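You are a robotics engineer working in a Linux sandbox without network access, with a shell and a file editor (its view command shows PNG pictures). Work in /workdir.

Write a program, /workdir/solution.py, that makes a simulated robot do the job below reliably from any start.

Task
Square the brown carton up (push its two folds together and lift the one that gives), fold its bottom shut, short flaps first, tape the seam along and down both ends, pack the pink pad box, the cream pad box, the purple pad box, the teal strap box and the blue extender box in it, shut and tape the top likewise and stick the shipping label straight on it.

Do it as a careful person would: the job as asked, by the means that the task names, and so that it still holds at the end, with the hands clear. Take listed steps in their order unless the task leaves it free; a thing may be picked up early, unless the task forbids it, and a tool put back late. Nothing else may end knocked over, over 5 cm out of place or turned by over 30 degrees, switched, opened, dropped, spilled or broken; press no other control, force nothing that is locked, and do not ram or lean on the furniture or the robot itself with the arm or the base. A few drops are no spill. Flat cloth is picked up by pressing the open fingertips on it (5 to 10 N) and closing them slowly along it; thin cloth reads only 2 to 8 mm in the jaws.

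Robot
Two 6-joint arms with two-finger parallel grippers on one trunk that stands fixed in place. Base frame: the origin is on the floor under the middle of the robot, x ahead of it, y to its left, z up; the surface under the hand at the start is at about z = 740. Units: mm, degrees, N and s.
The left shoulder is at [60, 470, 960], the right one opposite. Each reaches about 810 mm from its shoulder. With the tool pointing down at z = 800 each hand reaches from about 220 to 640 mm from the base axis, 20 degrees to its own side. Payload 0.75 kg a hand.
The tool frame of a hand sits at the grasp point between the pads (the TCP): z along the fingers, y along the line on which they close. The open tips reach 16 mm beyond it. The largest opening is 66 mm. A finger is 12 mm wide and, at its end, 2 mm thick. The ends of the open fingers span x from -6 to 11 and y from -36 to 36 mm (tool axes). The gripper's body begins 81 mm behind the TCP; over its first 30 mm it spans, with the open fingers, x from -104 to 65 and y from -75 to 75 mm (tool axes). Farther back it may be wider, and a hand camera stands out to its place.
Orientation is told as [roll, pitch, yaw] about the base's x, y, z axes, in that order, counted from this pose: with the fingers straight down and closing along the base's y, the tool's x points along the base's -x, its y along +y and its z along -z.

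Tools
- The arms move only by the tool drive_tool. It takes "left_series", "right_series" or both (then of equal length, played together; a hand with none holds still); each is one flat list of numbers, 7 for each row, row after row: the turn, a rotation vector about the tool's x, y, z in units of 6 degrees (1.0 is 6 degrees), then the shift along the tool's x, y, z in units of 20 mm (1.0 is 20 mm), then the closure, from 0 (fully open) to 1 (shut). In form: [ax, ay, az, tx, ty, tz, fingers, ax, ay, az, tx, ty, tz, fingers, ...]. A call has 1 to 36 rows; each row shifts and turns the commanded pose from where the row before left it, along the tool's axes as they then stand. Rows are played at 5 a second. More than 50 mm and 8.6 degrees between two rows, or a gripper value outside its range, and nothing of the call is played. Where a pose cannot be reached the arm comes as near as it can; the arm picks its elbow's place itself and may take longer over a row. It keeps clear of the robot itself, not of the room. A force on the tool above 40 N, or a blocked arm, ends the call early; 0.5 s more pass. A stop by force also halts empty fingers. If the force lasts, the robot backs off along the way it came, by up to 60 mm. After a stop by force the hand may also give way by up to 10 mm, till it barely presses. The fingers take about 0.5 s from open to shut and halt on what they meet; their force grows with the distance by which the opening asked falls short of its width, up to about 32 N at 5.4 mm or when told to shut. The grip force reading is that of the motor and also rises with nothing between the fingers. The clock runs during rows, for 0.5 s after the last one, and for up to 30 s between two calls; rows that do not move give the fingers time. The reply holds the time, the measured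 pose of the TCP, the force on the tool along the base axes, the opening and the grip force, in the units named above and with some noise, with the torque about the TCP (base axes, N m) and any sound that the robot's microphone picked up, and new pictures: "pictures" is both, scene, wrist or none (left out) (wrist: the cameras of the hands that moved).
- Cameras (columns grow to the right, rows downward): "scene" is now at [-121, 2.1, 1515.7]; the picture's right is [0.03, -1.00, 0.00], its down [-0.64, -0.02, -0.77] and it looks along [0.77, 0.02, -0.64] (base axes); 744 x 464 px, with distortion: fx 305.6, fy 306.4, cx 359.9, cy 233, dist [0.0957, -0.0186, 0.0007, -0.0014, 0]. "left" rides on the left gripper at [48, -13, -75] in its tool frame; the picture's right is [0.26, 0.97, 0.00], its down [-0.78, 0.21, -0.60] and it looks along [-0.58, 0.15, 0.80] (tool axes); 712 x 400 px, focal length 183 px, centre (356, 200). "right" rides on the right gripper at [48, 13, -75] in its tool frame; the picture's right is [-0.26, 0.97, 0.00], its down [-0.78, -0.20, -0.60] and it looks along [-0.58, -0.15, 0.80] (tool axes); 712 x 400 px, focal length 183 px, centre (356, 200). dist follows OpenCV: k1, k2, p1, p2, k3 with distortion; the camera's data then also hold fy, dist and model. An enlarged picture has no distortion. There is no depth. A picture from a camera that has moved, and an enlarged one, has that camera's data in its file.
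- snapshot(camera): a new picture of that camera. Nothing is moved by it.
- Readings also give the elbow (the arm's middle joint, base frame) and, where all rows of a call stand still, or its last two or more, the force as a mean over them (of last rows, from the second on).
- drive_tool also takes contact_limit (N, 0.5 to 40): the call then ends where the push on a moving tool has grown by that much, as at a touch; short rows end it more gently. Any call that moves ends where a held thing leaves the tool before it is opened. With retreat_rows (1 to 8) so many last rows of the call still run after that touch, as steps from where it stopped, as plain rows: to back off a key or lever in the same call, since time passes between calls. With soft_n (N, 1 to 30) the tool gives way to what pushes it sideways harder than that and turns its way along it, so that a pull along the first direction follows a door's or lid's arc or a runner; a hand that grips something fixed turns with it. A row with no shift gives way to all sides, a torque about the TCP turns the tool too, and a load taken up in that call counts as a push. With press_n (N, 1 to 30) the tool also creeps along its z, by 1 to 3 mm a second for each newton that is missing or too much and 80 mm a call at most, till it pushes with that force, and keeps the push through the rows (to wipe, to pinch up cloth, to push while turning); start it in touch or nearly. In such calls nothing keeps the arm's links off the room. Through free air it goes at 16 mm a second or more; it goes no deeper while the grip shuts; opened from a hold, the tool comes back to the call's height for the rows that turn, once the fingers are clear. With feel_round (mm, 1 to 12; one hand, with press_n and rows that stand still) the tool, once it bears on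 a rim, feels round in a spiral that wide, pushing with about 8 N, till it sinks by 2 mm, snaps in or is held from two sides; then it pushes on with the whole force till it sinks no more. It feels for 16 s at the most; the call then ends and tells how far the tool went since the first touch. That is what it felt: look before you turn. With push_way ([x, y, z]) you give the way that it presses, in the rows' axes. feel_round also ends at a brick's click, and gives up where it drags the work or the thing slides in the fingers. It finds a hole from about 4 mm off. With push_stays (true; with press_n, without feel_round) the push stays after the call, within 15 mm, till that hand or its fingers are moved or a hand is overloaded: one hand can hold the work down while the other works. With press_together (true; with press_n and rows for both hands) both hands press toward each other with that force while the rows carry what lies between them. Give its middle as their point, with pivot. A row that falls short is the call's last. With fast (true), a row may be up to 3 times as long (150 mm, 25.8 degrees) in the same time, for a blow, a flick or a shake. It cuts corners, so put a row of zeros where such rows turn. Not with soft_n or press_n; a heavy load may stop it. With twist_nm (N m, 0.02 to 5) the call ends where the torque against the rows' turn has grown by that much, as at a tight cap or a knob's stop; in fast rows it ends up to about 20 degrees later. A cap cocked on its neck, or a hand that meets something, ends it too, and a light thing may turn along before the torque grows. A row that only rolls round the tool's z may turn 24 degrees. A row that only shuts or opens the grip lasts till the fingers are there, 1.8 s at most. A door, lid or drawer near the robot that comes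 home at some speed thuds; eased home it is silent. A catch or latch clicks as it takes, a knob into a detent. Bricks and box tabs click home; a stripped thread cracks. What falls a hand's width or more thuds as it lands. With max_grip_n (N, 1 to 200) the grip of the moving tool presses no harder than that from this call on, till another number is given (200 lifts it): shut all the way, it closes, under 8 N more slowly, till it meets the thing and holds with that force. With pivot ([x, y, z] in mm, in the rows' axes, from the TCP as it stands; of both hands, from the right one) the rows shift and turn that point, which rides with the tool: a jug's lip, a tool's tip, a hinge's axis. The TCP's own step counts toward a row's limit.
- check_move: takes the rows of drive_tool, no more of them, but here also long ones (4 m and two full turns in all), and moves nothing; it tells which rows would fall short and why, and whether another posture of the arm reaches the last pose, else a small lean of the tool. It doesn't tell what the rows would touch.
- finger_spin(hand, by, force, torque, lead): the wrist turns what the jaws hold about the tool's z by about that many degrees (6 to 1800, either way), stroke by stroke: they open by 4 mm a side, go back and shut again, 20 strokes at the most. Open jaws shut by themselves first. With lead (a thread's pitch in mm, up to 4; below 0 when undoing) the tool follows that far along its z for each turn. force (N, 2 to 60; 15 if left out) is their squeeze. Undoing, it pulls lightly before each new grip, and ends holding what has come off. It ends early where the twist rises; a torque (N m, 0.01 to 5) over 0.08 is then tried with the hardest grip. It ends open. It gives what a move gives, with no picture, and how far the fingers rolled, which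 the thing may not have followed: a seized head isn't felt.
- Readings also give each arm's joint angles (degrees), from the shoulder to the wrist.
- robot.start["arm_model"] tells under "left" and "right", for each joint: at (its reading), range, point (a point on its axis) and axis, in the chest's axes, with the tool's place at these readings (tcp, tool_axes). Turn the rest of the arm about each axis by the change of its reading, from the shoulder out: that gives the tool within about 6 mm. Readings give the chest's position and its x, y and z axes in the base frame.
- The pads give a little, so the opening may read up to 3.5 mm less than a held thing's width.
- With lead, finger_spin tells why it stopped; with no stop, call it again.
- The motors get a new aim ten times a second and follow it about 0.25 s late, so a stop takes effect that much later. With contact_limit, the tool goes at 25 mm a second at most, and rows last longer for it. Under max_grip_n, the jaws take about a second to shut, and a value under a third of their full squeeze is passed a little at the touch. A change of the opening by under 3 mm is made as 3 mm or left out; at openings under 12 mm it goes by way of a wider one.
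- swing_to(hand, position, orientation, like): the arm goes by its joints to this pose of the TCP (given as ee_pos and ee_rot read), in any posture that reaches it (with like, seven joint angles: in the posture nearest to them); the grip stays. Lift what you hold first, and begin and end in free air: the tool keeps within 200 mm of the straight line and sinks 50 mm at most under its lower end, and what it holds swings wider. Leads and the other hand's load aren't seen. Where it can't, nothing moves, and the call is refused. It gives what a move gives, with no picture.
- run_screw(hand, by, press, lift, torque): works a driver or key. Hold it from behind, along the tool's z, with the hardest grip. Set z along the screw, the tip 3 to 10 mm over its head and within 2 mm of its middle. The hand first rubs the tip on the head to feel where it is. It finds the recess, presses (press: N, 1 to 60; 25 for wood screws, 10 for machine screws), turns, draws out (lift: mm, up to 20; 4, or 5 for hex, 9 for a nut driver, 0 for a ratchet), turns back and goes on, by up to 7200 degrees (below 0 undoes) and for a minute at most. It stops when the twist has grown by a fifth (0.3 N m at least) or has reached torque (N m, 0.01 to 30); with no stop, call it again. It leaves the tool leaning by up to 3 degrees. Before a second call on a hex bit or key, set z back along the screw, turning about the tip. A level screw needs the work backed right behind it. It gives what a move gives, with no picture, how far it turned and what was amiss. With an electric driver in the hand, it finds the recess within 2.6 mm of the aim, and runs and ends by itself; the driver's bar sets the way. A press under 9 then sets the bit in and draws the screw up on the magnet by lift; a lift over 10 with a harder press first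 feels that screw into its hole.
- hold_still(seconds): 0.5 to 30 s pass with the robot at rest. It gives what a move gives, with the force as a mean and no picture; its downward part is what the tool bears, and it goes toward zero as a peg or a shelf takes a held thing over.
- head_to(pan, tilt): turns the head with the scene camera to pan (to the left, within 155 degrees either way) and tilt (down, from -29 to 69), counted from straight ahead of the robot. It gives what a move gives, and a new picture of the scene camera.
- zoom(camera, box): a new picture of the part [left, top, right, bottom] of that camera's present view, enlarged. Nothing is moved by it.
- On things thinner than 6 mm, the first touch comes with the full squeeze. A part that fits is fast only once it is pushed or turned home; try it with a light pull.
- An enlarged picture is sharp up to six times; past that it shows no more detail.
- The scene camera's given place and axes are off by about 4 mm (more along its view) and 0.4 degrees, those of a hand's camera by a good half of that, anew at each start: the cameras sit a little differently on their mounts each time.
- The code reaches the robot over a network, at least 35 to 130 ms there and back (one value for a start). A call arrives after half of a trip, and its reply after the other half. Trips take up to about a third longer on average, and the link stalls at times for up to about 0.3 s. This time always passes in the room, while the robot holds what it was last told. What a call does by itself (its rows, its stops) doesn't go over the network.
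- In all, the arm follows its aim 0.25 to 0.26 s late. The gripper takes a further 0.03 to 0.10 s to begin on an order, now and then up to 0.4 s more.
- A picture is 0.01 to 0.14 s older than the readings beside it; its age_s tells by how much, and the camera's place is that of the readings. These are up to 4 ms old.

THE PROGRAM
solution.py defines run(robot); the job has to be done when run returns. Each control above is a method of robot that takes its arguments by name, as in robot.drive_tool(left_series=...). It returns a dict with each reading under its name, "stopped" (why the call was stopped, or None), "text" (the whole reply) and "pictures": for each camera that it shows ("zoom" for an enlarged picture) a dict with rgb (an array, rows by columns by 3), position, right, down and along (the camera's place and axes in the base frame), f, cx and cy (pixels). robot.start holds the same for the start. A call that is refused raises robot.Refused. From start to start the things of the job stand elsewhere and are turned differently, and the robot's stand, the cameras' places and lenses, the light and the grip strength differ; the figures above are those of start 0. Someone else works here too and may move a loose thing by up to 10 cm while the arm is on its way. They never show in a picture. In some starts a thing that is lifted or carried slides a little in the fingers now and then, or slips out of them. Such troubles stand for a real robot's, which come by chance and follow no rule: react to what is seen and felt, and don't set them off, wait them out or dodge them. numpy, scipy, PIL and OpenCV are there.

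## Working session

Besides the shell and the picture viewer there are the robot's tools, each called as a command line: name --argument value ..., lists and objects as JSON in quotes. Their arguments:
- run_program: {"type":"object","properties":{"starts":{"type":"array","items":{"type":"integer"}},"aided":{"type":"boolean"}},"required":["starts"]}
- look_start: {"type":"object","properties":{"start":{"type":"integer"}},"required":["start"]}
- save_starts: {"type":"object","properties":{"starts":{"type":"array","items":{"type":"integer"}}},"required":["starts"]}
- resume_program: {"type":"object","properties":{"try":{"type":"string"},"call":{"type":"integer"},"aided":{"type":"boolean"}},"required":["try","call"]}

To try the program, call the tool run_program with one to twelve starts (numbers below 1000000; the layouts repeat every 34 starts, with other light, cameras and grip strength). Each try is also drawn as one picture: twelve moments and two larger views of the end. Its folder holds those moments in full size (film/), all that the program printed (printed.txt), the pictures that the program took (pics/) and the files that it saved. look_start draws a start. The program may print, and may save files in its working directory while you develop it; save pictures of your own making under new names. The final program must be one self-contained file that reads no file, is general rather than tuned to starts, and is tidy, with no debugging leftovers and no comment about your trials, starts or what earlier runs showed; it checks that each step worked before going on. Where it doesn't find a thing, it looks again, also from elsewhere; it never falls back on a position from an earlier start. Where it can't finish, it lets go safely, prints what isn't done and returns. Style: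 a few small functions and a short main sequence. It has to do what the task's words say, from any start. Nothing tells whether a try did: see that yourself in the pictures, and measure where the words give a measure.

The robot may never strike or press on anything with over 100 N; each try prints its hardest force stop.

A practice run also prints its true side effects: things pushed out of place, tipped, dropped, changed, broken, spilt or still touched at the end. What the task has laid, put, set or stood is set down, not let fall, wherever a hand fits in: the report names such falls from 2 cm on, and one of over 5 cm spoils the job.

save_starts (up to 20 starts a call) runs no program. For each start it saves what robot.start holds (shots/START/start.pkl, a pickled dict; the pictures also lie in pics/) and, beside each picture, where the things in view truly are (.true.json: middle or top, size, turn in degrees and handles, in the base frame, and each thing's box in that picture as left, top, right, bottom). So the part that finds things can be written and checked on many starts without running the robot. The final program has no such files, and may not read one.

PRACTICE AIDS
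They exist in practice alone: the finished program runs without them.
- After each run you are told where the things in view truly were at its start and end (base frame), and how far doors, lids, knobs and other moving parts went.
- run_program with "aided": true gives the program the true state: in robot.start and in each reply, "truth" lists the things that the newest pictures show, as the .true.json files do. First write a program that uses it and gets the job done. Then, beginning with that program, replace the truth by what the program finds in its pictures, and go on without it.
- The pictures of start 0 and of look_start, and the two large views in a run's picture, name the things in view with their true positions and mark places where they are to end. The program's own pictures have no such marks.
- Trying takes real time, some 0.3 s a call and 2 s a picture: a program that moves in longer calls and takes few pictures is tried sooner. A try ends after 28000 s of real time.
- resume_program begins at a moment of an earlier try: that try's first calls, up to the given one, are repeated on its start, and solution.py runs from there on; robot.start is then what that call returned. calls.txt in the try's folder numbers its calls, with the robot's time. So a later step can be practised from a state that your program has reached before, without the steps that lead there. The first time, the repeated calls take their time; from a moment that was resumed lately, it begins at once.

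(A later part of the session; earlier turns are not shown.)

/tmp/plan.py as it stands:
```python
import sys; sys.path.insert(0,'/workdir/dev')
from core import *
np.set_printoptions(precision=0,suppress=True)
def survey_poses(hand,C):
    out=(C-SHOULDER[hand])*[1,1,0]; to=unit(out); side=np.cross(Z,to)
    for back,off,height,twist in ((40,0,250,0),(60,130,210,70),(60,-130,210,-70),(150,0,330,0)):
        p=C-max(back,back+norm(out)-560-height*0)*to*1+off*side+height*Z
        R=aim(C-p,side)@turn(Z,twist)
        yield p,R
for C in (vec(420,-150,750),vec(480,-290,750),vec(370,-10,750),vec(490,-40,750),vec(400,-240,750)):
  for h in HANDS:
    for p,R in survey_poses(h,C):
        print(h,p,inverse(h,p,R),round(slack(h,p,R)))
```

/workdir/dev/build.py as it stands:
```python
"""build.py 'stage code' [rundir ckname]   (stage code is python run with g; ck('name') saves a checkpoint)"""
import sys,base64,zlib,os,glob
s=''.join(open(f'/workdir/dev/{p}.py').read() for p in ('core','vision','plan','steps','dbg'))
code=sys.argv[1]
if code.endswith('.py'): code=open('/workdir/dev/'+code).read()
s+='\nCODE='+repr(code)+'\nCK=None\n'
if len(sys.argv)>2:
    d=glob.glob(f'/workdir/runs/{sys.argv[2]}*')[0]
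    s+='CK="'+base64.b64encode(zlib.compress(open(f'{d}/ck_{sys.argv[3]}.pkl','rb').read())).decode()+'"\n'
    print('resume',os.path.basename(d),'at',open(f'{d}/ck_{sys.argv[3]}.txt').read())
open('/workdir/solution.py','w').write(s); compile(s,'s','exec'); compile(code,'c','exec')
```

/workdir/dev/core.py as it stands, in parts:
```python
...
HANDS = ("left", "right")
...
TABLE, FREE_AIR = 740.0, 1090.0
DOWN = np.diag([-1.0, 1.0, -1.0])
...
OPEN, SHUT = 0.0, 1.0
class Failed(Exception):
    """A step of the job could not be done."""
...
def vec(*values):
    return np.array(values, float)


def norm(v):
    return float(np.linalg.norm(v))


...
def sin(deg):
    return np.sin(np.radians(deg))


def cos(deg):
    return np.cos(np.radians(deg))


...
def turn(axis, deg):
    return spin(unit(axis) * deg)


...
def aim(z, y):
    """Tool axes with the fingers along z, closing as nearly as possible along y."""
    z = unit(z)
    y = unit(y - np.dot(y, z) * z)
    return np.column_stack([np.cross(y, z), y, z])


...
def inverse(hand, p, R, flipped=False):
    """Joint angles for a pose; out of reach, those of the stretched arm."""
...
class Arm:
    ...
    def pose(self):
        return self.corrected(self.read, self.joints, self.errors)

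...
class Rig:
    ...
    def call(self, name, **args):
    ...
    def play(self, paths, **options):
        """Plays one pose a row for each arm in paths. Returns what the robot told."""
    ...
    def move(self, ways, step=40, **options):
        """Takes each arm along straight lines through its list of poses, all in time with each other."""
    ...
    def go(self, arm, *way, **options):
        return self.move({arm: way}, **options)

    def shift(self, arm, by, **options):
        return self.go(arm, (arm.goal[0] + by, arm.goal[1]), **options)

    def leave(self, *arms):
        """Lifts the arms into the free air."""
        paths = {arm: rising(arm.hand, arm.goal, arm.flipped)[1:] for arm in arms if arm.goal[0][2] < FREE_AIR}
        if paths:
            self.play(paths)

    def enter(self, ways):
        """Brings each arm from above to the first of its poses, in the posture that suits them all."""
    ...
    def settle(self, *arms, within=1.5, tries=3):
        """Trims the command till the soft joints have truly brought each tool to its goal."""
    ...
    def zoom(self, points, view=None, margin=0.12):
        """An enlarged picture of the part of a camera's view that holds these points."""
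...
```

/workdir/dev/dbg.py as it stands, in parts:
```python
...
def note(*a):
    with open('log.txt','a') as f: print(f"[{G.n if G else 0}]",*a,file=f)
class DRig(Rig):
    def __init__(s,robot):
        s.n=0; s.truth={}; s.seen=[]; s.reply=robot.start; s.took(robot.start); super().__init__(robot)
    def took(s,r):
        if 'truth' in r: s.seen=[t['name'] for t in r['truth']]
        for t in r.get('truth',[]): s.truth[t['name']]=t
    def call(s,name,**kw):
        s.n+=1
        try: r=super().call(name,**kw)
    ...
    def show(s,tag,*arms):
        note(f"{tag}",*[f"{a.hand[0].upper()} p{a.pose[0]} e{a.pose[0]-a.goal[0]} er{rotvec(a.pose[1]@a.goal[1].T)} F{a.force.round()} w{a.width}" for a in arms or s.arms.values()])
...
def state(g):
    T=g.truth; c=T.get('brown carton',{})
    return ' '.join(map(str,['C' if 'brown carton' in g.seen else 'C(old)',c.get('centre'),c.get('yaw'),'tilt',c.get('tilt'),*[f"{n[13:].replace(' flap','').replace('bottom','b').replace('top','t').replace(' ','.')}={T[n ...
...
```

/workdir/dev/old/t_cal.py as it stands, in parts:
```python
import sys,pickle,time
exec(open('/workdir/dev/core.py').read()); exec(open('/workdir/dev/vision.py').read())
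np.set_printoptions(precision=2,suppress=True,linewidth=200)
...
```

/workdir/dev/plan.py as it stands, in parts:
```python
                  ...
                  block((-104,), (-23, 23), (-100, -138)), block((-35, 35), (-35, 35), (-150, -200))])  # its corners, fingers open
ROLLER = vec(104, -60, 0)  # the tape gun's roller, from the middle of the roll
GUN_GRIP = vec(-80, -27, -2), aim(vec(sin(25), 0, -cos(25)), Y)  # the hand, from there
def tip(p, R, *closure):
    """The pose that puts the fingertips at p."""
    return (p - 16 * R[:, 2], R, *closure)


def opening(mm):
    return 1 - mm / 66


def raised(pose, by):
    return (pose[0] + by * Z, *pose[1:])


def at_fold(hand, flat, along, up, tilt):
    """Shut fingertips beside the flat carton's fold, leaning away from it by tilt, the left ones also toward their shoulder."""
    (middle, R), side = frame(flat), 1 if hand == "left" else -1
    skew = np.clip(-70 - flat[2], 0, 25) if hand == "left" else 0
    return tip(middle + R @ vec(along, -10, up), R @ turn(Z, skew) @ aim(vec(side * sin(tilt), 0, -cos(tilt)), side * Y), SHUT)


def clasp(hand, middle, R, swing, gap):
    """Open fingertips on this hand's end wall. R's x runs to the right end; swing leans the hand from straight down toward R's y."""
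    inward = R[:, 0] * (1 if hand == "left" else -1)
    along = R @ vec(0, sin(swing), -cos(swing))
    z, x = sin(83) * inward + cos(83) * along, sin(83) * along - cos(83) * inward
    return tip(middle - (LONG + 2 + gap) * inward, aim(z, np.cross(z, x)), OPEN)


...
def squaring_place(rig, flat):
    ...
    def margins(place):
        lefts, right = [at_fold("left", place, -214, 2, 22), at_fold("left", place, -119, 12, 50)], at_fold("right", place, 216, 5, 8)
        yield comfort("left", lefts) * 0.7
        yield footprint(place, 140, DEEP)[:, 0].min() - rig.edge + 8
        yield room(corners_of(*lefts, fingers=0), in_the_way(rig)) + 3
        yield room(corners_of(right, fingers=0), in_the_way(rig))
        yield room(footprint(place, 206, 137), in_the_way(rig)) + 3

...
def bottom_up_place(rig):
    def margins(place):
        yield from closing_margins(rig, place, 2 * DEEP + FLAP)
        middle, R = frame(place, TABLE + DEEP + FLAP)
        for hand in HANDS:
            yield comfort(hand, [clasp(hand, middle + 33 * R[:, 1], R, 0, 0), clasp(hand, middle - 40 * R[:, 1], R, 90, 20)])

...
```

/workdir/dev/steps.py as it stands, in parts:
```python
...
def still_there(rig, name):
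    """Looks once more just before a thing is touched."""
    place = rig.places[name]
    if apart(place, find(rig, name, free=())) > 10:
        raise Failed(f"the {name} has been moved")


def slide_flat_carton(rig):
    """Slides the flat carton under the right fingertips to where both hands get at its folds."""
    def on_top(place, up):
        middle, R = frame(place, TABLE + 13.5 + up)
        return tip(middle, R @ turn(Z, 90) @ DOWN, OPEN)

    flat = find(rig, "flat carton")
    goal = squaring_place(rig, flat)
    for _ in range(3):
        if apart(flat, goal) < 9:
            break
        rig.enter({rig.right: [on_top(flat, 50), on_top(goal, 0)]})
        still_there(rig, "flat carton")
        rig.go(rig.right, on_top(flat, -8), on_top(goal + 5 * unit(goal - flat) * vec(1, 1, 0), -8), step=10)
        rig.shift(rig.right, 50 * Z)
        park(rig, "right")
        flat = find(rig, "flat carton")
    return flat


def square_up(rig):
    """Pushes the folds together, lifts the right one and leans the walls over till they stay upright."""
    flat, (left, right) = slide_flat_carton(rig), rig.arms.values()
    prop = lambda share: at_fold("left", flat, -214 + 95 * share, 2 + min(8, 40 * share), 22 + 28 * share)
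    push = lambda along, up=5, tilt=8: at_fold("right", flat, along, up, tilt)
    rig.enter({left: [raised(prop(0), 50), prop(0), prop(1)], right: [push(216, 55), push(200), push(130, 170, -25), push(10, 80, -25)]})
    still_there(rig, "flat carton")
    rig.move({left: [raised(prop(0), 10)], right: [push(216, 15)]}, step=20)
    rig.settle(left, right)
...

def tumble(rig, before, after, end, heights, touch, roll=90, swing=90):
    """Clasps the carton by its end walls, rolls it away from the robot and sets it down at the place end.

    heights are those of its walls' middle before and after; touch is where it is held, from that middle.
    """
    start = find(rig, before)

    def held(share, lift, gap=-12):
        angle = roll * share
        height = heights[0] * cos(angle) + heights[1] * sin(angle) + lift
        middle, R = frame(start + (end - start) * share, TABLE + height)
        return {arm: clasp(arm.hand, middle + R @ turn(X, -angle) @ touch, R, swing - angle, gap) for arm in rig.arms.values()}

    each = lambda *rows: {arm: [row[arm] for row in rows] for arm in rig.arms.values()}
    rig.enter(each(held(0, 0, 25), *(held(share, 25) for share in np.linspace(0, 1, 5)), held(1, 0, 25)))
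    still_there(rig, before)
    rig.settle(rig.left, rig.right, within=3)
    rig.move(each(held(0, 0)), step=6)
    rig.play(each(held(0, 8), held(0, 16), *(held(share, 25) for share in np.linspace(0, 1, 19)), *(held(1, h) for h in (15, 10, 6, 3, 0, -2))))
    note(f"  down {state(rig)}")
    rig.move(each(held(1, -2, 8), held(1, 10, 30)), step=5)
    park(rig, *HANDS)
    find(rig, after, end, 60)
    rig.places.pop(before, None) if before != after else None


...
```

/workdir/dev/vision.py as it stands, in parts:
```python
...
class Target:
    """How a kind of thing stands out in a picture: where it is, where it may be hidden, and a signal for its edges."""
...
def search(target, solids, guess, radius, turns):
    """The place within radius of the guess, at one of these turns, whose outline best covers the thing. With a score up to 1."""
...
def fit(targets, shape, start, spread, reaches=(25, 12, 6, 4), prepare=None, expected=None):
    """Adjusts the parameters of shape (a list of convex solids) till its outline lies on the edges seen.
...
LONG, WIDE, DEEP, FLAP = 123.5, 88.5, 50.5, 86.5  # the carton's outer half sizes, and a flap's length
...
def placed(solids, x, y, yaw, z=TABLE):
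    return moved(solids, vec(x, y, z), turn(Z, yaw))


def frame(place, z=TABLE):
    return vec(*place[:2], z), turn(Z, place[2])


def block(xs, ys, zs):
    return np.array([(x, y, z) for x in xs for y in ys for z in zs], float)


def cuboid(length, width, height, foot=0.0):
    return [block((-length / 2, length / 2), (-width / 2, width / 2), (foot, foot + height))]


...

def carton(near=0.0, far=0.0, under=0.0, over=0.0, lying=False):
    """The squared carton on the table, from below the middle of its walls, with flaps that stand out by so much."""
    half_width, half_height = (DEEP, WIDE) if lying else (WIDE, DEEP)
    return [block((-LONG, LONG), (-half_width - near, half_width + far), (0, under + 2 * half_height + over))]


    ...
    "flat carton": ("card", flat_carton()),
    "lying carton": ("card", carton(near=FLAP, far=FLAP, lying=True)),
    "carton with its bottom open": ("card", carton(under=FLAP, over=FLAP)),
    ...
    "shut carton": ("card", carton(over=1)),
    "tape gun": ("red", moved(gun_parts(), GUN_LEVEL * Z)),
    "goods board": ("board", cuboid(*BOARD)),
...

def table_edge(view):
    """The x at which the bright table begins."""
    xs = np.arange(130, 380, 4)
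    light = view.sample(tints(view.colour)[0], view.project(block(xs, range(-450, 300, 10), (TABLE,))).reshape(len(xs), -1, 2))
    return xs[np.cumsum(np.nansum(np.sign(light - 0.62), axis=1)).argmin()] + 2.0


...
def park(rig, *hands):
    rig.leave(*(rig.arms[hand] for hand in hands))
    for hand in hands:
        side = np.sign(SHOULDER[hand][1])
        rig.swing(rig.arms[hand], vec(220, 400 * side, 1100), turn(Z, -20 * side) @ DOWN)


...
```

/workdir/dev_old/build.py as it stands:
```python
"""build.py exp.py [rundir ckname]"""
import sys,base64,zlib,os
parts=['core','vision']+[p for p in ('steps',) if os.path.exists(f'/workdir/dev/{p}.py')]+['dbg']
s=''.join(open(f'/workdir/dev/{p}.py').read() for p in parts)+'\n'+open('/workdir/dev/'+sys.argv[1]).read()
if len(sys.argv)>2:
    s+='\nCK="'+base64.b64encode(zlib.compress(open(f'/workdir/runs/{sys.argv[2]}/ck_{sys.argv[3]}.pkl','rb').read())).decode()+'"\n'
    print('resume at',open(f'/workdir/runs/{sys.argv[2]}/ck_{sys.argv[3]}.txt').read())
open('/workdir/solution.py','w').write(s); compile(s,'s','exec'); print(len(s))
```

```bash
cd /workdir; for d in runs/048*; do echo $d; sed -n '/CK cal/,$p' $d/log.txt | grep -v "locate flat\|^ " | cut -c1-220; done
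```

```text
runs/048_start21
[51] CK cal t=45.5 C [435.0, -182.0, 742.0] -81.0 tilt 0 back.wall=178 left.wall=2
[52]   best (np.float64(1.3288796277106694), array([ 392.9, -262.3,  -80.5]))
[73]   fold [202.8  -7.6   6.8]
[74]   lifted C [381.0, -176.0, 743.0] -83.0 tilt 1 back.wall=133 left.wall=47
[76]   upright C [397.0, -267.0, 745.0] -82.0 tilt 2 back.wall=83 left.wall=97
[79]   over 110 C [397.0, -263.0, 742.0] -82.0 tilt 0 back.wall=68 left.wall=112 [-7.4 -6.   3.1] [ 1.5 -0.5  4.2]
[80]   over 122 C [396.0, -261.0, 742.0] -82.0 tilt 0 back.wall=57 left.wall=123 [-10.9  -9.8   1.2] [0.9 1.1 3. ]
[81]   over 128 C [396.0, -260.0, 742.0] -82.0 tilt 0 back.wall=52 left.wall=128 [-10.1  -9.    2.4] [0.5 2.3 3.4]
[82]   over 134 C [396.0, -259.0, 742.0] -82.0 tilt 0 back.wall=46 left.wall=134 [-10.2  -9.8   3.2] [0.  2.1 3.4]
[83]   over 137 C [395.0, -253.0, 742.0] -82.0 tilt 0 back.wall=45 left.wall=135 [ -8.9 -10.1   2.3] [-0.3  0.4  3.3]
[91]   locate lying carton scene [ 401.2 -252.4  -82.6] score 0.79 match 0.60
[91] CK sq t=113.4 C [395.0, -252.0, 742.0] -82.0 tilt 0 back.wall=100 left.wall=80 right.wall=80
[91]   best (np.float64(11.298857679863517), array([ 340., -180.,  -70.]))
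[92]   locate lying carton scene [ 404.6 -270.2  -81.9] score 0.81 match 0.55
[100]   locate lying carton scene [ 403.3 -265.3  -82.6] score 0.81 match 0.46
[101]   locate lying carton scene [ 404.3 -268.4  -82. ] score 0.81 match 0.57
[103]   ! drive_tool ['stopped in row 2 (right hand): the force on the tool passed its limit at 47 N (the readings are from after the stop); the commanded pose is now the measured one']
[103] EXC AP), 33 * Z)
<run_path>.Failed: a move was cut short: stopped in row 2 (right hand): the force on the tool passed its limit at 47 N (the readings are from after the stop); the commanded pose is now the measured one

[103] at exc L p[ 379.3 -106.6  860.8] e[ 0.  -0.8 -0.7] er[-0.4  0.1 -0. ] F[ 0. -1.  0.] w65.7 R p[ 429.1 -436.8  872.4] e[0. 0. 0.] er[0. 0. 0.] F[-2.  1.  3.] w65.7
[103] C [395.0, -252.0, 742.0] -82.0 tilt 0 back.wall=100 left.wall=80 right.wall=80
runs/048_start3
[46] CK cal t=36.4 C(old) [474.0, -86.0, 742.0] -83.0 tilt 0
[47]   best (np.float64(8.131247984452651), array([ 446.8, -158. ,  -83.2]))
[68]   fold [203.9  -4.6   5.1]
[69]   lifted C [440.0, -57.0, 778.0] -83.0 tilt 17 back.wall=178 left.wall=2
[70]   ! drive_tool ['stopped in row 9 (left hand): the force on the tool passed its limit at 40 N (the readings are from after the stop); the commanded pose is now the measured one']
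[70] EXC Traceback (most recent call last):
<run_path>.Failed: a move was cut short: stopped in row 9 (left hand): the force on the tool passed its limit at 40 N (the readings are from after the stop); the commanded pose is now the measured one

[70] at exc L p[428.   46.2 760.3] e[0. 0. 0.] er[0. 0. 0.] F[-2. -2. -2.] w0.0 R p[ 470.7 -337.5  908.9] e[0. 0. 0.] er[0. 0. 0.] F[11.  4.  3.] w0.0
[70] C [446.0, -81.0, 758.0] -83.0 tilt 7 back.wall=154 left.wall=26
runs/048_start32
[45] CK cal t=35.4 C(old) [432.0, -159.0, 742.0] -114.0 tilt 0 back.wall=178
[46]   best (np.float64(8.256941326171713), array([ 367.6, -208.9, -114.4]))
[64]   fold [191.  -12.7   3. ]
[65]   lifted C [412.0, -123.0, 742.0] -115.0 tilt 0 back.wall=178 left.wall=2
[67]   upright C [399.0, -155.0, 742.0] -114.0 tilt 0 back.wall=178 left.wall=2
[70]   over 110 C [399.0, -155.0, 742.0] -114.0 tilt 0 back.wall=178 left.wall=2 [-10.  -10.6   0.4] [-2.6  0.8  0.1]
[71]   over 122 C [399.0, -155.0, 742.0] -114.0 tilt 0 back.wall=178 left.wall=2 [-10.6 -12.2  -0.9] [-2.6  0.7  0.3]
[72]   over 128 C [399.0, -155.0, 742.0] -114.0 tilt 0 back.wall=178 left.wall=2 [-11.6 -11.8   0.6] [-3.1  0.9  0. ]
[73]   over 134 C [399.0, -155.0, 742.0] -114.0 tilt 0 back.wall=178 left.wall=2 [-11.9 -12.9   0.9] [-3.3  1.  -0.1]
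[74]   over 137 C [399.0, -155.0, 742.0] -114.0 tilt 0 back.wall=178 left.wall=2 [-11.3 -12.8   0.6] [-2.5  1.5  0.1]
[81]   locate lying carton scene [ 298.9 -193.7 -158.8] score 0.60 match 0.08
[84]   locate lying carton scene [ 299.2 -193.6 -158.9] score 0.60 match 0.08
[87]   locate lying carton left [ 287.6 -117.1 -112.4] score 0.53 match 0.54
[92]   locate lying carton right [ 342.  -230.4 -139.1] score 0.51 match 0.13
[94] EXC Traceback (most recent call last):
<run_path>.Failed: the lying carton was not found

[94] at exc L p[ 220.2  401.2 1100. ] e[ 0.2  1.2 -0. ] er[ 0.1 -0.1  0.3] F[ 4. -3.  4.] w0.0 R p[ 221.  -400.2 1100.6] e[ 1.  -0.2  0.6] er[ 0.1 -0.1 -0.1] F[8. 4. 8.] w0.0
[94] C [399.0, -155.0, 742.0] -114.0 tilt 0 back.wall=178
```

```bash
cd /workdir
python3 - <<'EOF'
s=open('dev/vision.py').read()
s=s.replace('''def carton(near=0.0, far=0.0, under=0.0, over=0.0, lying=False):
    """The squared carton on the table, from below the middle of its walls, with flaps that stand out by so much."""
    half_width, half_height = (DEEP, WIDE) if lying else (WIDE, DEEP)
    return [block((-LONG, LONG), (-half_width - near, half_width + far), (0, under + 2 * half_height + over))]
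''','''def lying_carton(angle=90.0, far=FLAP):
    """The carton as a tube on its side, from below the middle of its walls, with its end walls raised by angle."""
    tube = block((-LONG, LONG), (-DEEP - FLAP, DEEP + far), (0, 7 + 170 * sin(angle)))
    return [tube + np.outer(np.sign(tube[:, 2] - 1), 85 * cos(angle) * X)]
''')
old=s[s.index('    "lying carton": ('):s.index('    "tape gun": ("red"')]
s=s.replace(old,'''    "lying carton": ("card", lying_carton()),
    "carton with its bottom open": ("card", cuboid(2 * LONG, 2 * WIDE, 2 * DEEP + 2 * FLAP)),
    "carton with its bottom shut": ("card", cuboid(2 * LONG, 2 * WIDE, 2 * DEEP + FLAP + 2)),
    "lying taped carton": ("card", lying_carton(far=2)),
    "carton with its top open": ("card", cuboid(2 * LONG, 2 * WIDE, 2 * DEEP + FLAP + 2)),
    "shut carton": ("card", cuboid(2 * LONG, 2 * WIDE, 2 * DEEP + 4)),
''')
s=s.replace('''def table_edge(view):''','''def find_opened(rig, guess):
    """The place of the carton that lies on its side, and the angle to which its end walls have risen."""
    target = Target(rig.zoom(np.vstack(placed(cuboid(620, 400, 180), *guess)), margin=0), "card")
    trials = [(*search(target, lying_carton(angle), guess, 160, range(-20, 21, 10)), angle) for angle in (2, 15, 30, 50, 70, 90, 110)]
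    place, score, angle = max(trials, key=lambda trial: trial[1])
    values, (match,) = fit([target], lambda v: placed(lying_carton(v[3]), *v[:3]), [*place, angle], [15, 15, 6, 12], (25, 15, 8, 4))
    note(f"  opened {values} score {score:.2f} match {match:.2f} | {state(rig)}")
    if match < 0.45:
        raise Failed("the carton was not found")
    return values[:3], values[3]


def table_edge(view):''')
open('dev/vision.py','w').write(s)

s=open('dev/plan.py').read()
old=s[s.index('def at_fold('):s.index('def clasp(')]
s=s.replace(old,'''def behind_fold(flat, angle, slide=0.0, up=0.0):
    """The left fingertips behind the carton's left fold, leaning away from the wall that rises there and toward their shoulder."""
    (middle, R), tilt = frame(flat), np.interp(angle, [50, 90], [22, 50])
    axes = turn(Z, np.clip(-70 - flat[2], 0, 25)) @ aim(vec(sin(tilt), 0, -cos(tilt)), Y)
    return tip(middle + R @ vec(slide - 216, -10, up), R @ axes, SHUT)


def at_fold(flat, angle, press, slide=0.0):
    """The right fingertips pressed on the carton's right fold, which has risen by angle."""
    (middle, R), share = frame(flat), np.interp(angle, [50, 90], [0, 1])
    tilt = 8 - 33 * share
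    p = vec(33 + slide, -10, -1) + (170 - press) * vec(cos(angle), 0, sin(angle)) - 8 * share * vec(sin(tilt - 18), 0, cos(tilt - 18))
    return tip(middle + R @ p, R @ aim(vec(-sin(tilt), 0, -cos(tilt)), -Y), SHUT)


''')
s=s.replace('''    return tip(middle - (LONG + 2 + gap) * inward, aim(z, np.cross(z, x)), OPEN)''','''    return tip(middle - (LONG + 2 + gap) * inward, aim(z, np.cross(z, x)), opening(44))''')
s=s.replace('''        lefts, right = [at_fold("left", place, -214, 2, 22), at_fold("left", place, -119, 12, 50)], at_fold("right", place, 216, 5, 8)''','''        lefts, right = [behind_fold(place, 0), behind_fold(place, 90, SLIDE, 10)], at_fold(place, 2, -13)''')
s=s.replace('''ROLLER = vec''','''SLIDE = 95.0  # how far the carton is taken away from the goods while its walls rise
ROLLER = vec''')
s=s.replace("clasp(hand, middle + 33 * R[:, 1], R, 0, 0), clasp(hand, middle - 40 * R[:, 1], R, 90, 20)","clasp(hand, middle + 55 * R[:, 1], R, 0, 0), clasp(hand, middle - 45 * R[:, 1], R, 90, 20)")
open('dev/plan.py','w').write(s)

s=open('dev/steps.py').read()
old=s[s.index('def square_up('):s.index('def tumble(')]
s=s.replace(old,'''def raise_walls(rig, flat, angle, slide):
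    """Pushes the folds together, lifts the right one from this angle on and leans the walls over till they stay upright."""
    left, right = rig.left, rig.right
    squeeze = lambda angle: np.interp(angle, [8, 25, 40, 90, 98], [21, 4, 0, 0, 12])
    rig.enter({left: [behind_fold(flat, angle, 0, 50), behind_fold(flat, angle), behind_fold(flat, 90, slide)],
               right: [raised(at_fold(flat, angle, -13), 50), *(at_fold(flat, a, 0, slide * (a > 50)) for a in (angle, 90, 135))]})
    if angle < 8:
        still_there(rig, "flat carton")
    rig.move({left: [behind_fold(flat, angle, 0, 18)], right: [raised(at_fold(flat, angle, -13), 10)]}, step=20)
    rig.settle(left, right)
    rig.move({left: [behind_fold(flat, angle, 0, -6)], right: [at_fold(flat, angle, -13)]}, step=5)
    rig.go(right, at_fold(flat, angle, squeeze(angle)), step=4)
    rig.show("squeezed " + state(rig))
    rig.play({right: [at_fold(flat, a, squeeze(a)) for a in [*range(3, 10), *np.arange(10, 50, 2.5)] if a > angle] or [right.goal]})
    rig.show("lifted " + state(rig))
    if angle < 50 and norm(tips(left) - tips(right)) > 405:
        rig.play({right: [at_fold(flat, a, squeeze(a) / 2) for a in range(48, 0, -4)]})
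        raise Failed("the carton has not opened")
    angles, shares = np.linspace(max(angle, 50), 90, 20), np.linspace(0, 1, 20)
    rig.play({left: [behind_fold(flat, a, slide * s, min(10, 80 * s)) for a, s in zip(angles, shares)],
              right: [at_fold(flat, a, 0, slide * s) for a, s in zip(angles, shares)] + [at_fold(flat, a, squeeze(a), slide) for a in (92, 94, 96, 98)]})
    note(f"  upright {state(rig)}")
    rig.shift(left, 120 * Z - 60 * frame(flat)[1][:, 0])
    rig.leave(left)
    rig.play({right: [at_fold(flat, a, 12, slide) for a in range(98, 138, 3)]})
    note(f"  over {state(rig)}")
    rig.call("hold_still", seconds=12)
    rig.play({right: [at_fold(flat, a, np.interp(a, [80, 92, 98], [-9, 0, 12]), slide) for a in range(137, 79, -3)]})
    rig.shift(right, 50 * Z + 50 * frame(flat)[1][:, 0])


def square_up(rig):
    park(rig, *HANDS)
    place, angle = find_opened(rig, rig.places["flat carton"])
    if angle < 8:
        raise_walls(rig, slide_flat_carton(rig), 2, SLIDE)
    else:
        raise_walls(rig, place + turn(Z, place[2]) @ X * 85 * (1 - cos(angle)), min(angle, 88), SLIDE * (angle < 50) / 2)
    park(rig, *HANDS)
    rig.places["lying carton"], angle = find_opened(rig, place)
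    if abs(angle - 90) > 7:
        raise Failed("the carton does not stay square")


''')
s=s.replace('33 * Z)','55 * Z)').replace('''    rig.places.pop(before, None) if before != after else None
''','')
s=s.replace('''def slide_flat_carton''','''def tips(arm):
    return arm.pose[0] + 16 * arm.pose[1][:, 2]


def slide_flat_carton''')
open('dev/steps.py','w').write(s)
EOF
python3 dev/build.py "calibrate(g); survey(g); ck('cal'); square_up(g); ck('sq'); turn_bottom_up(g); ck('up')"
cat > dev/lg.sh <<'EOF'
#!/bin/bash
# lg.sh NNN [from-pattern] [exclude] [width]
for d in /workdir/runs/$1*; do echo "== $(basename $d)"; sed -n "/${2:-.}/,\$p" $d/log.txt | grep -v "${3:-locate flat}\|^ \|^$\|Traceback" | sed 's/np.float64//; s/(the readings are.*//' | cut -c1-${4:-210}; done
EOF
chmod +x dev/lg.sh
```

```text
(no output)
```

run_program --starts '[21,32,3]' --aided true

```text
start 21: the program ran to its end; ended at 168 s after 112 calls; force stops 0; side effects: none; picture: runs/049_start21/film.png
truly, at the start (base frame, mm): pink pad box middle [385.0, 27.0, 767.0], turned 177.0 degrees; brown carton inside top [391.0, -189.0, 828.0], turned -81.0 degrees; cream pad box middle [530.0, 13.0, 767.0], turned 172.0 degrees; purple pad box middle [349.0, 117.0, 767.0], turned 175.0 degrees; teal strap box middle [471.0, 105.0, 764.0], turned 178.0 degrees; blue extender box middle [583.0, 95.0, 764.0], turned 171.0 degrees; shipping label middle [702.0, -352.0, 815.0], turned -114.0 degrees; brown carton left bottom flap middle [341.0, -162.0, 749.0], turned to 0.0 degrees (shut 90.0, open 0.0); brown carton front bottom flap middle [342.0, -197.0, 742.0], turned to 0.0 degrees (shut 90.0, open 0.0); brown carton left wall middle [429.0, -147.0, 749.0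], turned to 2.0 degrees (shut 90.0, open 0.0); brown carton back bottom flap middle [369.0, -365.0, 752.0], turned to 0.0 degrees (shut 90.0, open 0.0); brown carton back wall middle [462.0, -350.0, 752.0], turned to 178.0 degrees (shut 90.0, open 0.0); brown carton left top flap middle [518.0, -133.0, 749.0], turned to 0.0 degrees (shut 90.0, open 0.0); brown carton front top flap middle [528.0, -167.0, 742.0], turned to 0.0 degrees (shut 90.0, open 0.0); brown carton back top flap middle [554.0, -335.0, 752.0], turned to 0.0 degrees (shut 90.0, open 0.0); goods board middle [459.0, 63.0, 744.0], turned 85.0 degrees
truly, at the end (base frame, mm): brown carton middle [281.0, -212.0, 876.0], turned -70.0 degrees; pink pad box middle [385.0, 27.0, 767.0], turned 177.0 degrees; brown carton inside top [363.0, -182.0, 921.0], turned -70.0 degrees; cream pad box middle [530.0, 13.0, 767.0], turned 172.0 degrees; purple pad box middle [349.0, 117.0, 767.0], turned 175.0 degrees; teal strap box middle [471.0, 105.0, 764.0], turned 178.0 degrees; blue extender box middle [583.0, 95.0, 764.0], turned 171.0 degrees; shipping label middle [702.0, -352.0, 815.0], turned -114.0 degrees; brown carton front bottom flap middle [281.0, -212.0, 970.0], turned to 0.1 degrees (shut 90.0, open 0.0); brown carton right bottom flap middle [406.0, -298.0, 966.0], turned to -0.0 degrees (shut 90.0, open 0.0); brown carton right wall middle [406.0, -298.0, 876.0], turned to 88.5 degrees (shut 90.0, open 0.0); brown carton back bottom flap middle [446.0, -155.0, 970.0], turned to 0.0 degrees (shut 90.0, open 0.0); brown carton left bottom flap middle [321.0, -69.0, 966.0], turned to -0.0 degrees (shut 90.0, open 0.0); brown carton front top flap middle [282.0, -212.0, 783.0], turned to 0.7 degrees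 (shut 90.0, open 0.0); brown carton right top flap middle [406.0, -298.0, 787.0], turned to -0.0 degrees (shut 90.0, open 0.0); brown carton back wall middle [446.0, -155.0, 876.0], turned to 91.5 degrees (shut 90.0, open 0.0)
truly, parts that move: brown carton left bottom flap turns from 90 (shut) to 0 (open) degrees: 0 at the start, 0 to 0 on the way, -0 at the end; brown carton front bottom flap turns from 90 (shut) to 0 (open) degrees: 0 at the start, 0 to 0.1 on the way, 0.1 at the end; brown carton left wall turns from 90 (shut) to 0 (open) degrees: 2 at the start, 2 to 135 on the way, 88.5 at the end; brown carton back bottom flap turns from 90 (shut) to 0 (open) degrees: 0 at the start, 0 to 0 on the way, 0 at the end; brown carton back wall turns from 90 (shut) to 0 (open) degrees: 178 at the start, 45 to 178 on the way, 91.5 at the end; brown carton left top flap turns from 90 (shut) to 0 (open) degrees: 0 at the start, 0 to 0 on the way, -0 at the end; brown carton front top flap turns from 90 (shut) to 0 (open) degrees: 0 at the start, 0 to 0.7 on the way, 0.7 at the end; brown carton back top flap turns from 90 (shut) to 0 (open) degrees: 0 at the start, 0 to 0 on the way, 0 at the end

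start 32: the program ran to its end; ended at 68 s after 66 calls; force stops 1, the hardest at 40 N; side effects: order carton left is still touched; order carton back is still touched; picture: runs/049_start32/film.png
truly, at the start (base frame, mm): brown carton middle [432.0, -159.0, 742.0], turned -114.0 degrees; pink pad box middle [515.0, 173.0, 767.0], turned 2.0 degrees; brown carton inside top [392.0, -140.0, 828.0], turned -114.0 degrees; cream pad box middle [370.0, 173.0, 767.0], turned -3.0 degrees; purple pad box middle [560.0, 87.0, 767.0], turned 0.0 degrees; teal strap box middle [437.0, 87.0, 764.0], turned 3.0 degrees; blue extender box middle [325.0, 87.0, 764.0], turned -4.0 degrees; shipping label middle [698.0, -383.0, 815.0], turned -75.0 degrees; brown carton back wall middle [362.0, -313.0, 752.0], turned to 178.0 degrees (shut 90.0, open 0.0); brown carton back bottom flap middle [277.0, -275.0, 752.0], turned to 0.0 degrees (shut 90.0, open 0.0); brown carton left wall middle [447.0, -127.0, 749.0], turned to 2.0 degrees (shut 90.0, open 0.0); brown carton back top flap middle [448.0, -352.0, 752.0], turned to 0.0 degrees (shut 90.0, open 0.0); brown carton front bottom flap middle [347.0, -120.0, 742.0], turned to 0.0 degrees (shut 90.0, open 0.0); brown carton left bottom flap middle [365.0, -90.0, 749.0], turned to 0.0 degrees (shut 90.0, open 0.0); brown carton front top flap middle [518.0, -197.0, 742.0], turned to 0.0 degrees (shut 90.0, open 0.0); brown carton left top flap middle [529.0, -164.0, 749.0], turned to 0.0 degrees (shut 90.0, open 0.0)
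truly, at the end (base frame, mm): brown carton middle [420.0, -118.0, 743.0], turned -116.0 degrees; pink pad box middle [516.0, 174.0, 767.0], turned 2.0 degrees; brown carton inside top [379.0, -99.0, 830.0], turned -116.0 degrees; cream pad box middle [371.0, 175.0, 767.0], turned -3.0 degrees; purple pad box middle [561.0, 88.0, 767.0], turned -1.0 degrees; teal strap box middle [438.0, 89.0, 764.0], turned 3.0 degrees; blue extender box middle [326.0, 90.0, 764.0], turned -4.0 degrees; shipping label middle [698.0, -383.0, 815.0], turned -75.0 degrees; brown carton right wall middle [329.0, -302.0, 744.0], turned to 2.0 degrees (shut 90.0, open 0.0); brown carton left wall middle [435.0, -86.0, 750.0], turned to 2.0 degrees (shut 90.0, open 0.0); brown carton right bottom flap middle [248.0, -262.0, 744.0], turned to 0.0 degrees (shut 90.0, open 0.0); brown carton left bottom flap middle [354.0, -46.0, 750.0], turned to 0.0 degrees (shut 90.0, open 0.0); brown carton back wall middle [344.0, -270.0, 751.0], turned to 178.0 degrees (shut 90.0, open 0.0); goods board middle [446.0, 132.0, 744.0], turned -90.0 degrees; brown carton right top flap middle [409.0, -341.0, 744.0], turned to -0.0 degrees (shut 90.0, open 0.0); brown carton left top flap middle [516.0, -126.0, 750.0], turned to 0.0 degrees (shut 90.0, open 0.0)
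truly, parts that move: brown carton back wall turns from 90 (shut) to 0 (open) degrees: 178 at the start, 178 to 178 on the way, 178 at the end; brown carton back bottom flap turns from 90 (shut) to 0 (open) degrees: 0 at the start, 0 to 0 on the way, 0 at the end; brown carton left wall turns from 90 (shut) to 0 (open) degrees: 2 at the start, 2 to 2 on the way, 2 at the end; brown carton back top flap turns from 90 (shut) to 0 (open) degrees: 0 at the start, 0 to 0 on the way, 0 at the end; brown carton front bottom flap turns from 90 (shut) to 0 (open) degrees: 0 at the start, 0 to 0.1 on the way, 0 at the end; brown carton left bottom flap turns from 90 (shut) to 0 (open) degrees: 0 at the start, 0 to 0 on the way, 0 at the end; brown carton front top flap turns from 90 (shut) to 0 (open) degrees: 0 at the start, 0 to 0 on the way, 0 at the end; brown carton left top flap turns from 90 (shut) to 0 (open) degrees: 0 at the start, 0 to 0 on the way, 0 at the end
EXC Failed('a move was cut short: stopped in row 9 (right hand): the force on the tool passed its limit at 40 N (the readings are from after the stop); the commanded pose is now the measured one')

start 3: the program ran to its end; ended at 138 s after 100 calls; force stops 0; side effects: none; picture: runs/049_start3/film.png
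truly, at the start (base frame, mm): brown carton middle [474.0, -86.0, 742.0], turned -83.0 degrees; pink pad box middle [565.0, 223.0, 767.0], turned 2.0 degrees; brown carton inside top [430.0, -92.0, 828.0], turned -83.0 degrees; cream pad box middle [420.0, 223.0, 767.0], turned -3.0 degrees; purple pad box middle [610.0, 137.0, 767.0], turned 0.0 degrees; teal strap box middle [487.0, 137.0, 764.0], turned 3.0 degrees; blue extender box middle [375.0, 137.0, 764.0], turned -4.0 degrees; shipping label middle [682.0, -334.0, 815.0], turned -95.0 degrees; brown carton front bottom flap middle [381.0, -98.0, 742.0], turned to 0.0 degrees (shut 90.0, open 0.0); brown carton left bottom flap middle [380.0, -63.0, 749.0], turned to 0.0 degrees (shut 90.0, open 0.0); goods board middle [495.0, 180.0, 744.0], turned -90.0 degrees; brown carton back bottom flap middle [403.0, -267.0, 752.0], turned to 0.0 degrees (shut 90.0, open 0.0); brown carton left wall middle [470.0, -51.0, 749.0], turned to 2.0 degrees (shut 90.0, open 0.0); brown carton back wall middle [496.0, -255.0, 752.0], turned to 178.0 degrees (shut 90.0, open 0.0); brown carton left top flap middle [559.0, -40.0, 749.0], turned to 0.0 degrees (shut 90.0, open 0.0); brown carton front top flap middle [567.0, -74.0, 742.0], turned to 0.0 degrees (shut 90.0, open 0.0)
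truly, at the end (base frame, mm): brown carton middle [447.0, -136.0, 742.0], turned -86.0 degrees; pink pad box middle [565.0, 223.0, 767.0], turned 2.0 degrees; cream pad box middle [420.0, 223.0, 767.0], turned -3.0 degrees; purple pad box middle [610.0, 137.0, 767.0], turned 0.0 degrees; teal strap box middle [487.0, 137.0, 764.0], turned 3.0 degrees; blue extender box middle [375.0, 137.0, 764.0], turned -4.0 degrees; shipping label middle [682.0, -334.0, 815.0], turned -95.0 degrees; brown carton left wall middle [438.0, -9.0, 828.0], turned to 93.4 degrees (shut 90.0, open 0.0); brown carton right wall middle [456.0, -252.0, 829.0], turned to 93.4 degrees (shut 90.0, open 0.0); brown carton left bottom flap middle [348.0, -16.0, 828.0], turned to -0.0 degrees (shut 90.0, open 0.0); brown carton right bottom flap middle [366.0, -259.0, 828.0], turned to -0.0 degrees (shut 90.0, open 0.0); brown carton left top flap middle [528.0, -3.0, 828.0], turned to -0.0 degrees (shut 90.0, open 0.0); brown carton right top flap middle [545.0, -246.0, 828.0], turned to -0.0 degrees (shut 90.0, open 0.0); brown carton back wall middle [446.0, -126.0, 915.0], turned to 86.6 degrees (shut 90.0, open 0.0); brown carton back bottom flap middle [353.0, -133.0, 915.0], turned to 0.0 degrees (shut 90.0, open 0.0); brown carton back top flap middle [540.0, -119.0, 915.0], turned to 0.0 degrees (shut 90.0, open 0.0)
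truly, parts that move: brown carton front bottom flap turns from 90 (shut) to 0 (open) degrees: 0 at the start, 0 to 0.1 on the way, 0.1 at the end; brown carton left bottom flap turns from 90 (shut) to 0 (open) degrees: 0 at the start, 0 to 0 on the way, -0 at the end; brown carton back bottom flap turns from 90 (shut) to 0 (open) degrees: 0 at the start, 0 to 0 on the way, 0 at the end; brown carton left wall turns from 90 (shut) to 0 (open) degrees: 2 at the start, 2 to 135 on the way, 93.4 at the end; brown carton back wall turns from 90 (shut) to 0 (open) degrees: 178 at the start, 45 to 178 on the way, 86.6 at the end; brown carton left top flap turns from 90 (shut) to 0 (open) degrees: 0 at the start, 0 to 0 on the way, -0 at the end; brown carton front top flap turns from 90 (shut) to 0 (open) degrees: 0 at the start, 0 to 0.3 on the way, 0.3 at the end; brown carton right bottom flap turns from 90 (shut) to 0 (open) degrees: -0 at the start, -0 to -0 on the way, -0 at the end
EXC Failed('the lying carton has been moved')
```

```bash
cd /workdir; dev/lg.sh 049 "CK cal"
```

```text
== 049_start21
[51] CK cal t=46.6 C [435.0, -182.0, 742.0] -81.0 tilt 0 back.wall=178 left.wall=2
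[56]   opened [ 462.2 -264.1  -80.9   -1.6] score 0.87 match 0.81 | C [435.0, -182.0, 742.0] -81.0 tilt 0 back.wall=178
[57]   best ((1.2421464643800615), array([ 393.3, -262.3,  -80.5]))
[76] squeezed C [379.0, -173.0, 742.0] -82.0 tilt 0 back.wall=178 left.wall=2 L p[354.8 -45.7 759.8] e[ 1.3 -2.7 10.9] er[-0.1 -0.2  0.1] F[-14.  23.  19.] w0.0 R p[ 416.9 -465.   763. ] e[  5.1 -20.2   3. ] er
[77] lifted C [381.0, -176.0, 742.0] -82.0 tilt 0 back.wall=132 left.wall=48 L p[355.2 -46.7 760. ] e[ 1.7 -3.7 11.1] er[-0.3 -0.3  0.1] F[-10.  17.  17.] w0.0 R p[ 406.6 -415.2  882.1] e[-0.4 -4.2  1.9] er[-0.
[78]   upright C [399.0, -262.0, 745.0] -81.0 tilt 2 back.wall=83 left.wall=97
[81]   over C [390.0, -251.0, 742.0] -83.0 tilt 0 back.wall=45 left.wall=135
[90]   opened [ 396.  -237.9  -83.1   95.1] score 0.77 match 0.88 | C [389.0, -247.0, 742.0] -83.0 tilt 0 back.wall=87 right.wall=93
[90] CK sq t=126.7 C [389.0, -247.0, 742.0] -83.0 tilt 0 back.wall=87 right.wall=93
[90]   best ((10.075487830505956), array([ 360., -180.,  -70.]))
[91]   locate lying carton scene [ 394.7 -231.   -83.3] score 0.85 match 0.63
[100]   locate lying carton scene [ 394.6 -231.2  -83.4] score 0.84 match 0.64
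[103]   down C [284.0, -214.0, 877.0] -70.0 tilt 90 back.wall=93 left.wall=87 right.wall=87
[112]   locate carton with its bottom open scene [ 369.2 -178.7  -68.9] score 0.82 match 0.57
[112] CK up t=168.2 C [281.0, -212.0, 876.0] -70.0 tilt 90 back.wall=92 right.wall=88
== 049_start3
[46] CK cal t=36.4 C(old) [474.0, -86.0, 742.0] -83.0 tilt 0
[49]   opened [ 497.3 -174.5  -83.6   -1.6] score 0.89 match 0.84 | C [474.0, -86.0, 742.0] -83.0 tilt 0
[50]   best ((8.311631006294544), array([ 446.7, -157.9,  -83.1]))
[71] squeezed C [440.0, -62.0, 742.0] -84.0 tilt 0 back.wall=178 left.wall=2 L p[422.2  62.1 760.5] e[ 3.  -0.3 11.7] er[-0.7 -0.6 -0. ] F[-15.  20.  19.] w0.0 R p[ 463.4 -360.1  759.4] e[  5.7 -18.3  -0.7] er[
[72] lifted C [440.0, -64.0, 743.0] -84.0 tilt 0 back.wall=134 left.wall=46 L p[423.   61.9 760.3] e[ 3.8 -0.5 11.5] er[-0.7 -0.7  0. ] F[-12.  15.  18.] w0.0 R p[ 456.4 -311.8  877.1] e[ 1.8 -3.9 -3. ] er[-0.4
[73]   upright C [453.0, -150.0, 745.0] -84.0 tilt 2 back.wall=84 left.wall=96
[76]   over C [447.0, -137.0, 742.0] -86.0 tilt 0 back.wall=45 left.wall=135
[84]   opened [ 452.6 -131.7  -86.4   93.6] score 0.80 match 0.82 | C [447.0, -136.0, 742.0] -86.0 tilt 0 back.wall=87 right.wall=93
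[84] CK sq t=116.4 C [447.0, -136.0, 742.0] -86.0 tilt 0 back.wall=87 right.wall=93
[84]   best ((7.838610291096154), array([ 400., -140.,  -70.]))
[85]   locate lying carton scene [ 452.8 -130.9  -88.3] score 0.85 match 0.52
[88]   locate lying carton scene [ 452.7 -130.9  -88.3] score 0.85 match 0.50
[91]   locate lying carton left [ 449.8 -136.7  -86.5] score 0.65 match 0.78
[99]   locate lying carton scene [ 452.2 -126.2  -86.5] score 0.84 match 0.58
<run_path>.Failed: the lying carton has been moved
[99] at exc L p[439.5  30.6 887.3] e[1.7 1.4 3.8] er[-0.2 -0.2  0.4] F[-9.  7.  7.] w44.4 R p[ 459.5 -303.9  885.7] e[ 1.5 -1.   2.2] er[ 0.  -0.1 -0.4] F[-12.  -0.   6.] w43.6
[99] C [447.0, -136.0, 742.0] -86.0 tilt 0 back.wall=87 left.wall=93 right.wall=93
== 049_start32
[45] CK cal t=35.5 C(old) [432.0, -159.0, 742.0] -114.0 tilt 0 back.wall=178
[48]   opened [ 406.5 -237.  -113.2   -1.3] score 0.87 match 0.74 | C [432.0, -159.0, 742.0] -114.0 tilt 0 back.wall=178
[49]   best ((8.24839688795015), array([ 367.8, -208.3, -114.3]))
[65]   ! drive_tool ['stopped in row 9 (right hand): the force on the tool passed its limit at 40 N 
[65] EXC angle)), step=4)
<run_path>.Failed: a move was cut short: stopped in row 9 (right hand): the force on the tool passed its limit at 40 N 
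[65] at exc L p[467.1   5.5 758.4] e[13.1  5.5  9.6] er[-0.8 -0.9  1.2] F[-14.  13.   1.] w0.0 R p[ 280.5 -377.9  759.2] e[0. 0. 0.] er[0. 0. 0.] F[-1. -0.  0.] w0.0
[65] C [420.0, -118.0, 743.0] -116.0 tilt 1 back.wall=178 left.wall=2
```

```bash
cd /workdir; python3 - <<'EOF'
s=open('dev/dbg.py').read()
s=s.replace("""            s.reply=r
""","""            s.reply=r
            if name in('drive_tool','hold_still','swing_to') and not r['stopped']:
                with open('kp.txt','a') as f:
                    for h,a in s.arms.items():
                        if h+'_series' in kw or kw.get('hand')==h: print(h,name,*np.round(np.r_[inverse(h,*a.told,a.flipped),inverse(h,*a.read,a.flipped),a.force,r[h+'_torque']],3).tolist(),file=f)
""")
open('dev/dbg.py','w').write(s)
EOF
cat > dev/x1.py <<'EOF'
for arm,pts in ((g.right,[(260,-330),(330,-150),(470,-160)]),(g.left,[(270,330),(330,-40),(470,-100)])):
    for x,y in pts:
        for R in (DOWN,turn(Z,60)@DOWN@turn(Y,25)):
            P=lambda dx,dy,z: tip(vec(x+dx,y+dy,TABLE+z),R,SHUT)
            try:
                g.enter({arm:[P(0,0,60),P(0,0,0)]})
                for d in ((0,0,12),(0,0,0),(0,0,-5),(5,0,-5),(0,5,-5),(-5,0,-5),(0,-5,-5),(0,0,40)): g.go(arm,P(*d),step=6)
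            except Failed as e: note(e); g.shift(arm,40*Z)
    park(g,arm.hand)
EOF
python3 dev/build.py x1.py 049_start3 cal
```

```text
resume 049_start32 at 45 35.5
```

resume_program --try "049_start3" --call 46

```text
start 3: the program ran to its end; ended at 221 s after 115 calls; force stops 1, the hardest at 40 N; side effects: none; picture: runs/050_start3/film.png
truly, at the start (base frame, mm): brown carton middle [474.0, -86.0, 742.0], turned -83.0 degrees; pink pad box middle [565.0, 223.0, 767.0], turned 2.0 degrees; brown carton inside top [430.0, -92.0, 828.0], turned -83.0 degrees; cream pad box middle [420.0, 223.0, 767.0], turned -3.0 degrees; purple pad box middle [610.0, 137.0, 767.0], turned 0.0 degrees; teal strap box middle [487.0, 137.0, 764.0], turned 3.0 degrees; blue extender box middle [375.0, 137.0, 764.0], turned -4.0 degrees; shipping label middle [682.0, -334.0, 815.0], turned -95.0 degrees; brown carton front bottom flap middle [381.0, -98.0, 742.0], turned to 0.0 degrees (shut 90.0, open 0.0); brown carton left bottom flap middle [380.0, -63.0, 749.0], turned to 0.0 degrees (shut 90.0, open 0.0); goods board middle [495.0, 180.0, 744.0], turned -90.0 degrees; brown carton back bottom flap middle [403.0, -267.0, 752.0], turned to 0.0 degrees (shut 90.0, open 0.0); brown carton left wall middle [470.0, -51.0, 749.0], turned to 2.0 degrees (shut 90.0, open 0.0); brown carton back wall middle [496.0, -255.0, 752.0], turned to 178.0 degrees (shut 90.0, open 0.0); brown carton left top flap middle [559.0, -40.0, 749.0], turned to 0.0 degrees (shut 90.0, open 0.0); brown carton front top flap middle [567.0, -74.0, 742.0], turned to 0.0 degrees (shut 90.0, open 0.0)
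truly, at the end (base frame, mm): brown carton middle [484.0, -85.0, 742.0], turned -84.0 degrees; pink pad box middle [565.0, 223.0, 767.0], turned 2.0 degrees; brown carton inside top [439.0, -89.0, 829.0], turned -84.0 degrees; cream pad box middle [420.0, 223.0, 767.0], turned -3.0 degrees; purple pad box middle [610.0, 137.0, 767.0], turned 0.0 degrees; teal strap box middle [487.0, 137.0, 764.0], turned 3.0 degrees; blue extender box middle [375.0, 137.0, 764.0], turned -4.0 degrees; shipping label middle [682.0, -334.0, 815.0], turned -95.0 degrees; brown carton back bottom flap middle [407.0, -263.0, 752.0], turned to 0.0 degrees (shut 90.0, open 0.0)
truly, parts that move: brown carton front bottom flap turns from 90 (shut) to 0 (open) degrees: 0 at the start, 0 to 0.1 on the way, -0 at the end; brown carton left bottom flap turns from 90 (shut) to 0 (open) degrees: 0 at the start, 0 to 0.3 on the way, 0.3 at the end; brown carton back bottom flap turns from 90 (shut) to 0 (open) degrees: 0 at the start, 0 to 0 on the way, 0 at the end; brown carton left wall turns from 90 (shut) to 0 (open) degrees: 2 at the start, 2 to 2 on the way, 2 at the end; brown carton back wall turns from 90 (shut) to 0 (open) degrees: 178 at the start, 178 to 178 on the way, 178 at the end; brown carton left top flap turns from 90 (shut) to 0 (open) degrees: 0 at the start, 0 to 0 on the way, 0 at the end; brown carton front top flap turns from 90 (shut) to 0 (open) degrees: 0 at the start, 0 to 0.1 on the way, 0.1 at the end; brown carton back top flap turns from 90 (shut) to 0 (open) degrees: 0 at the start, 0 to 0 on the way, 0 at the end
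```

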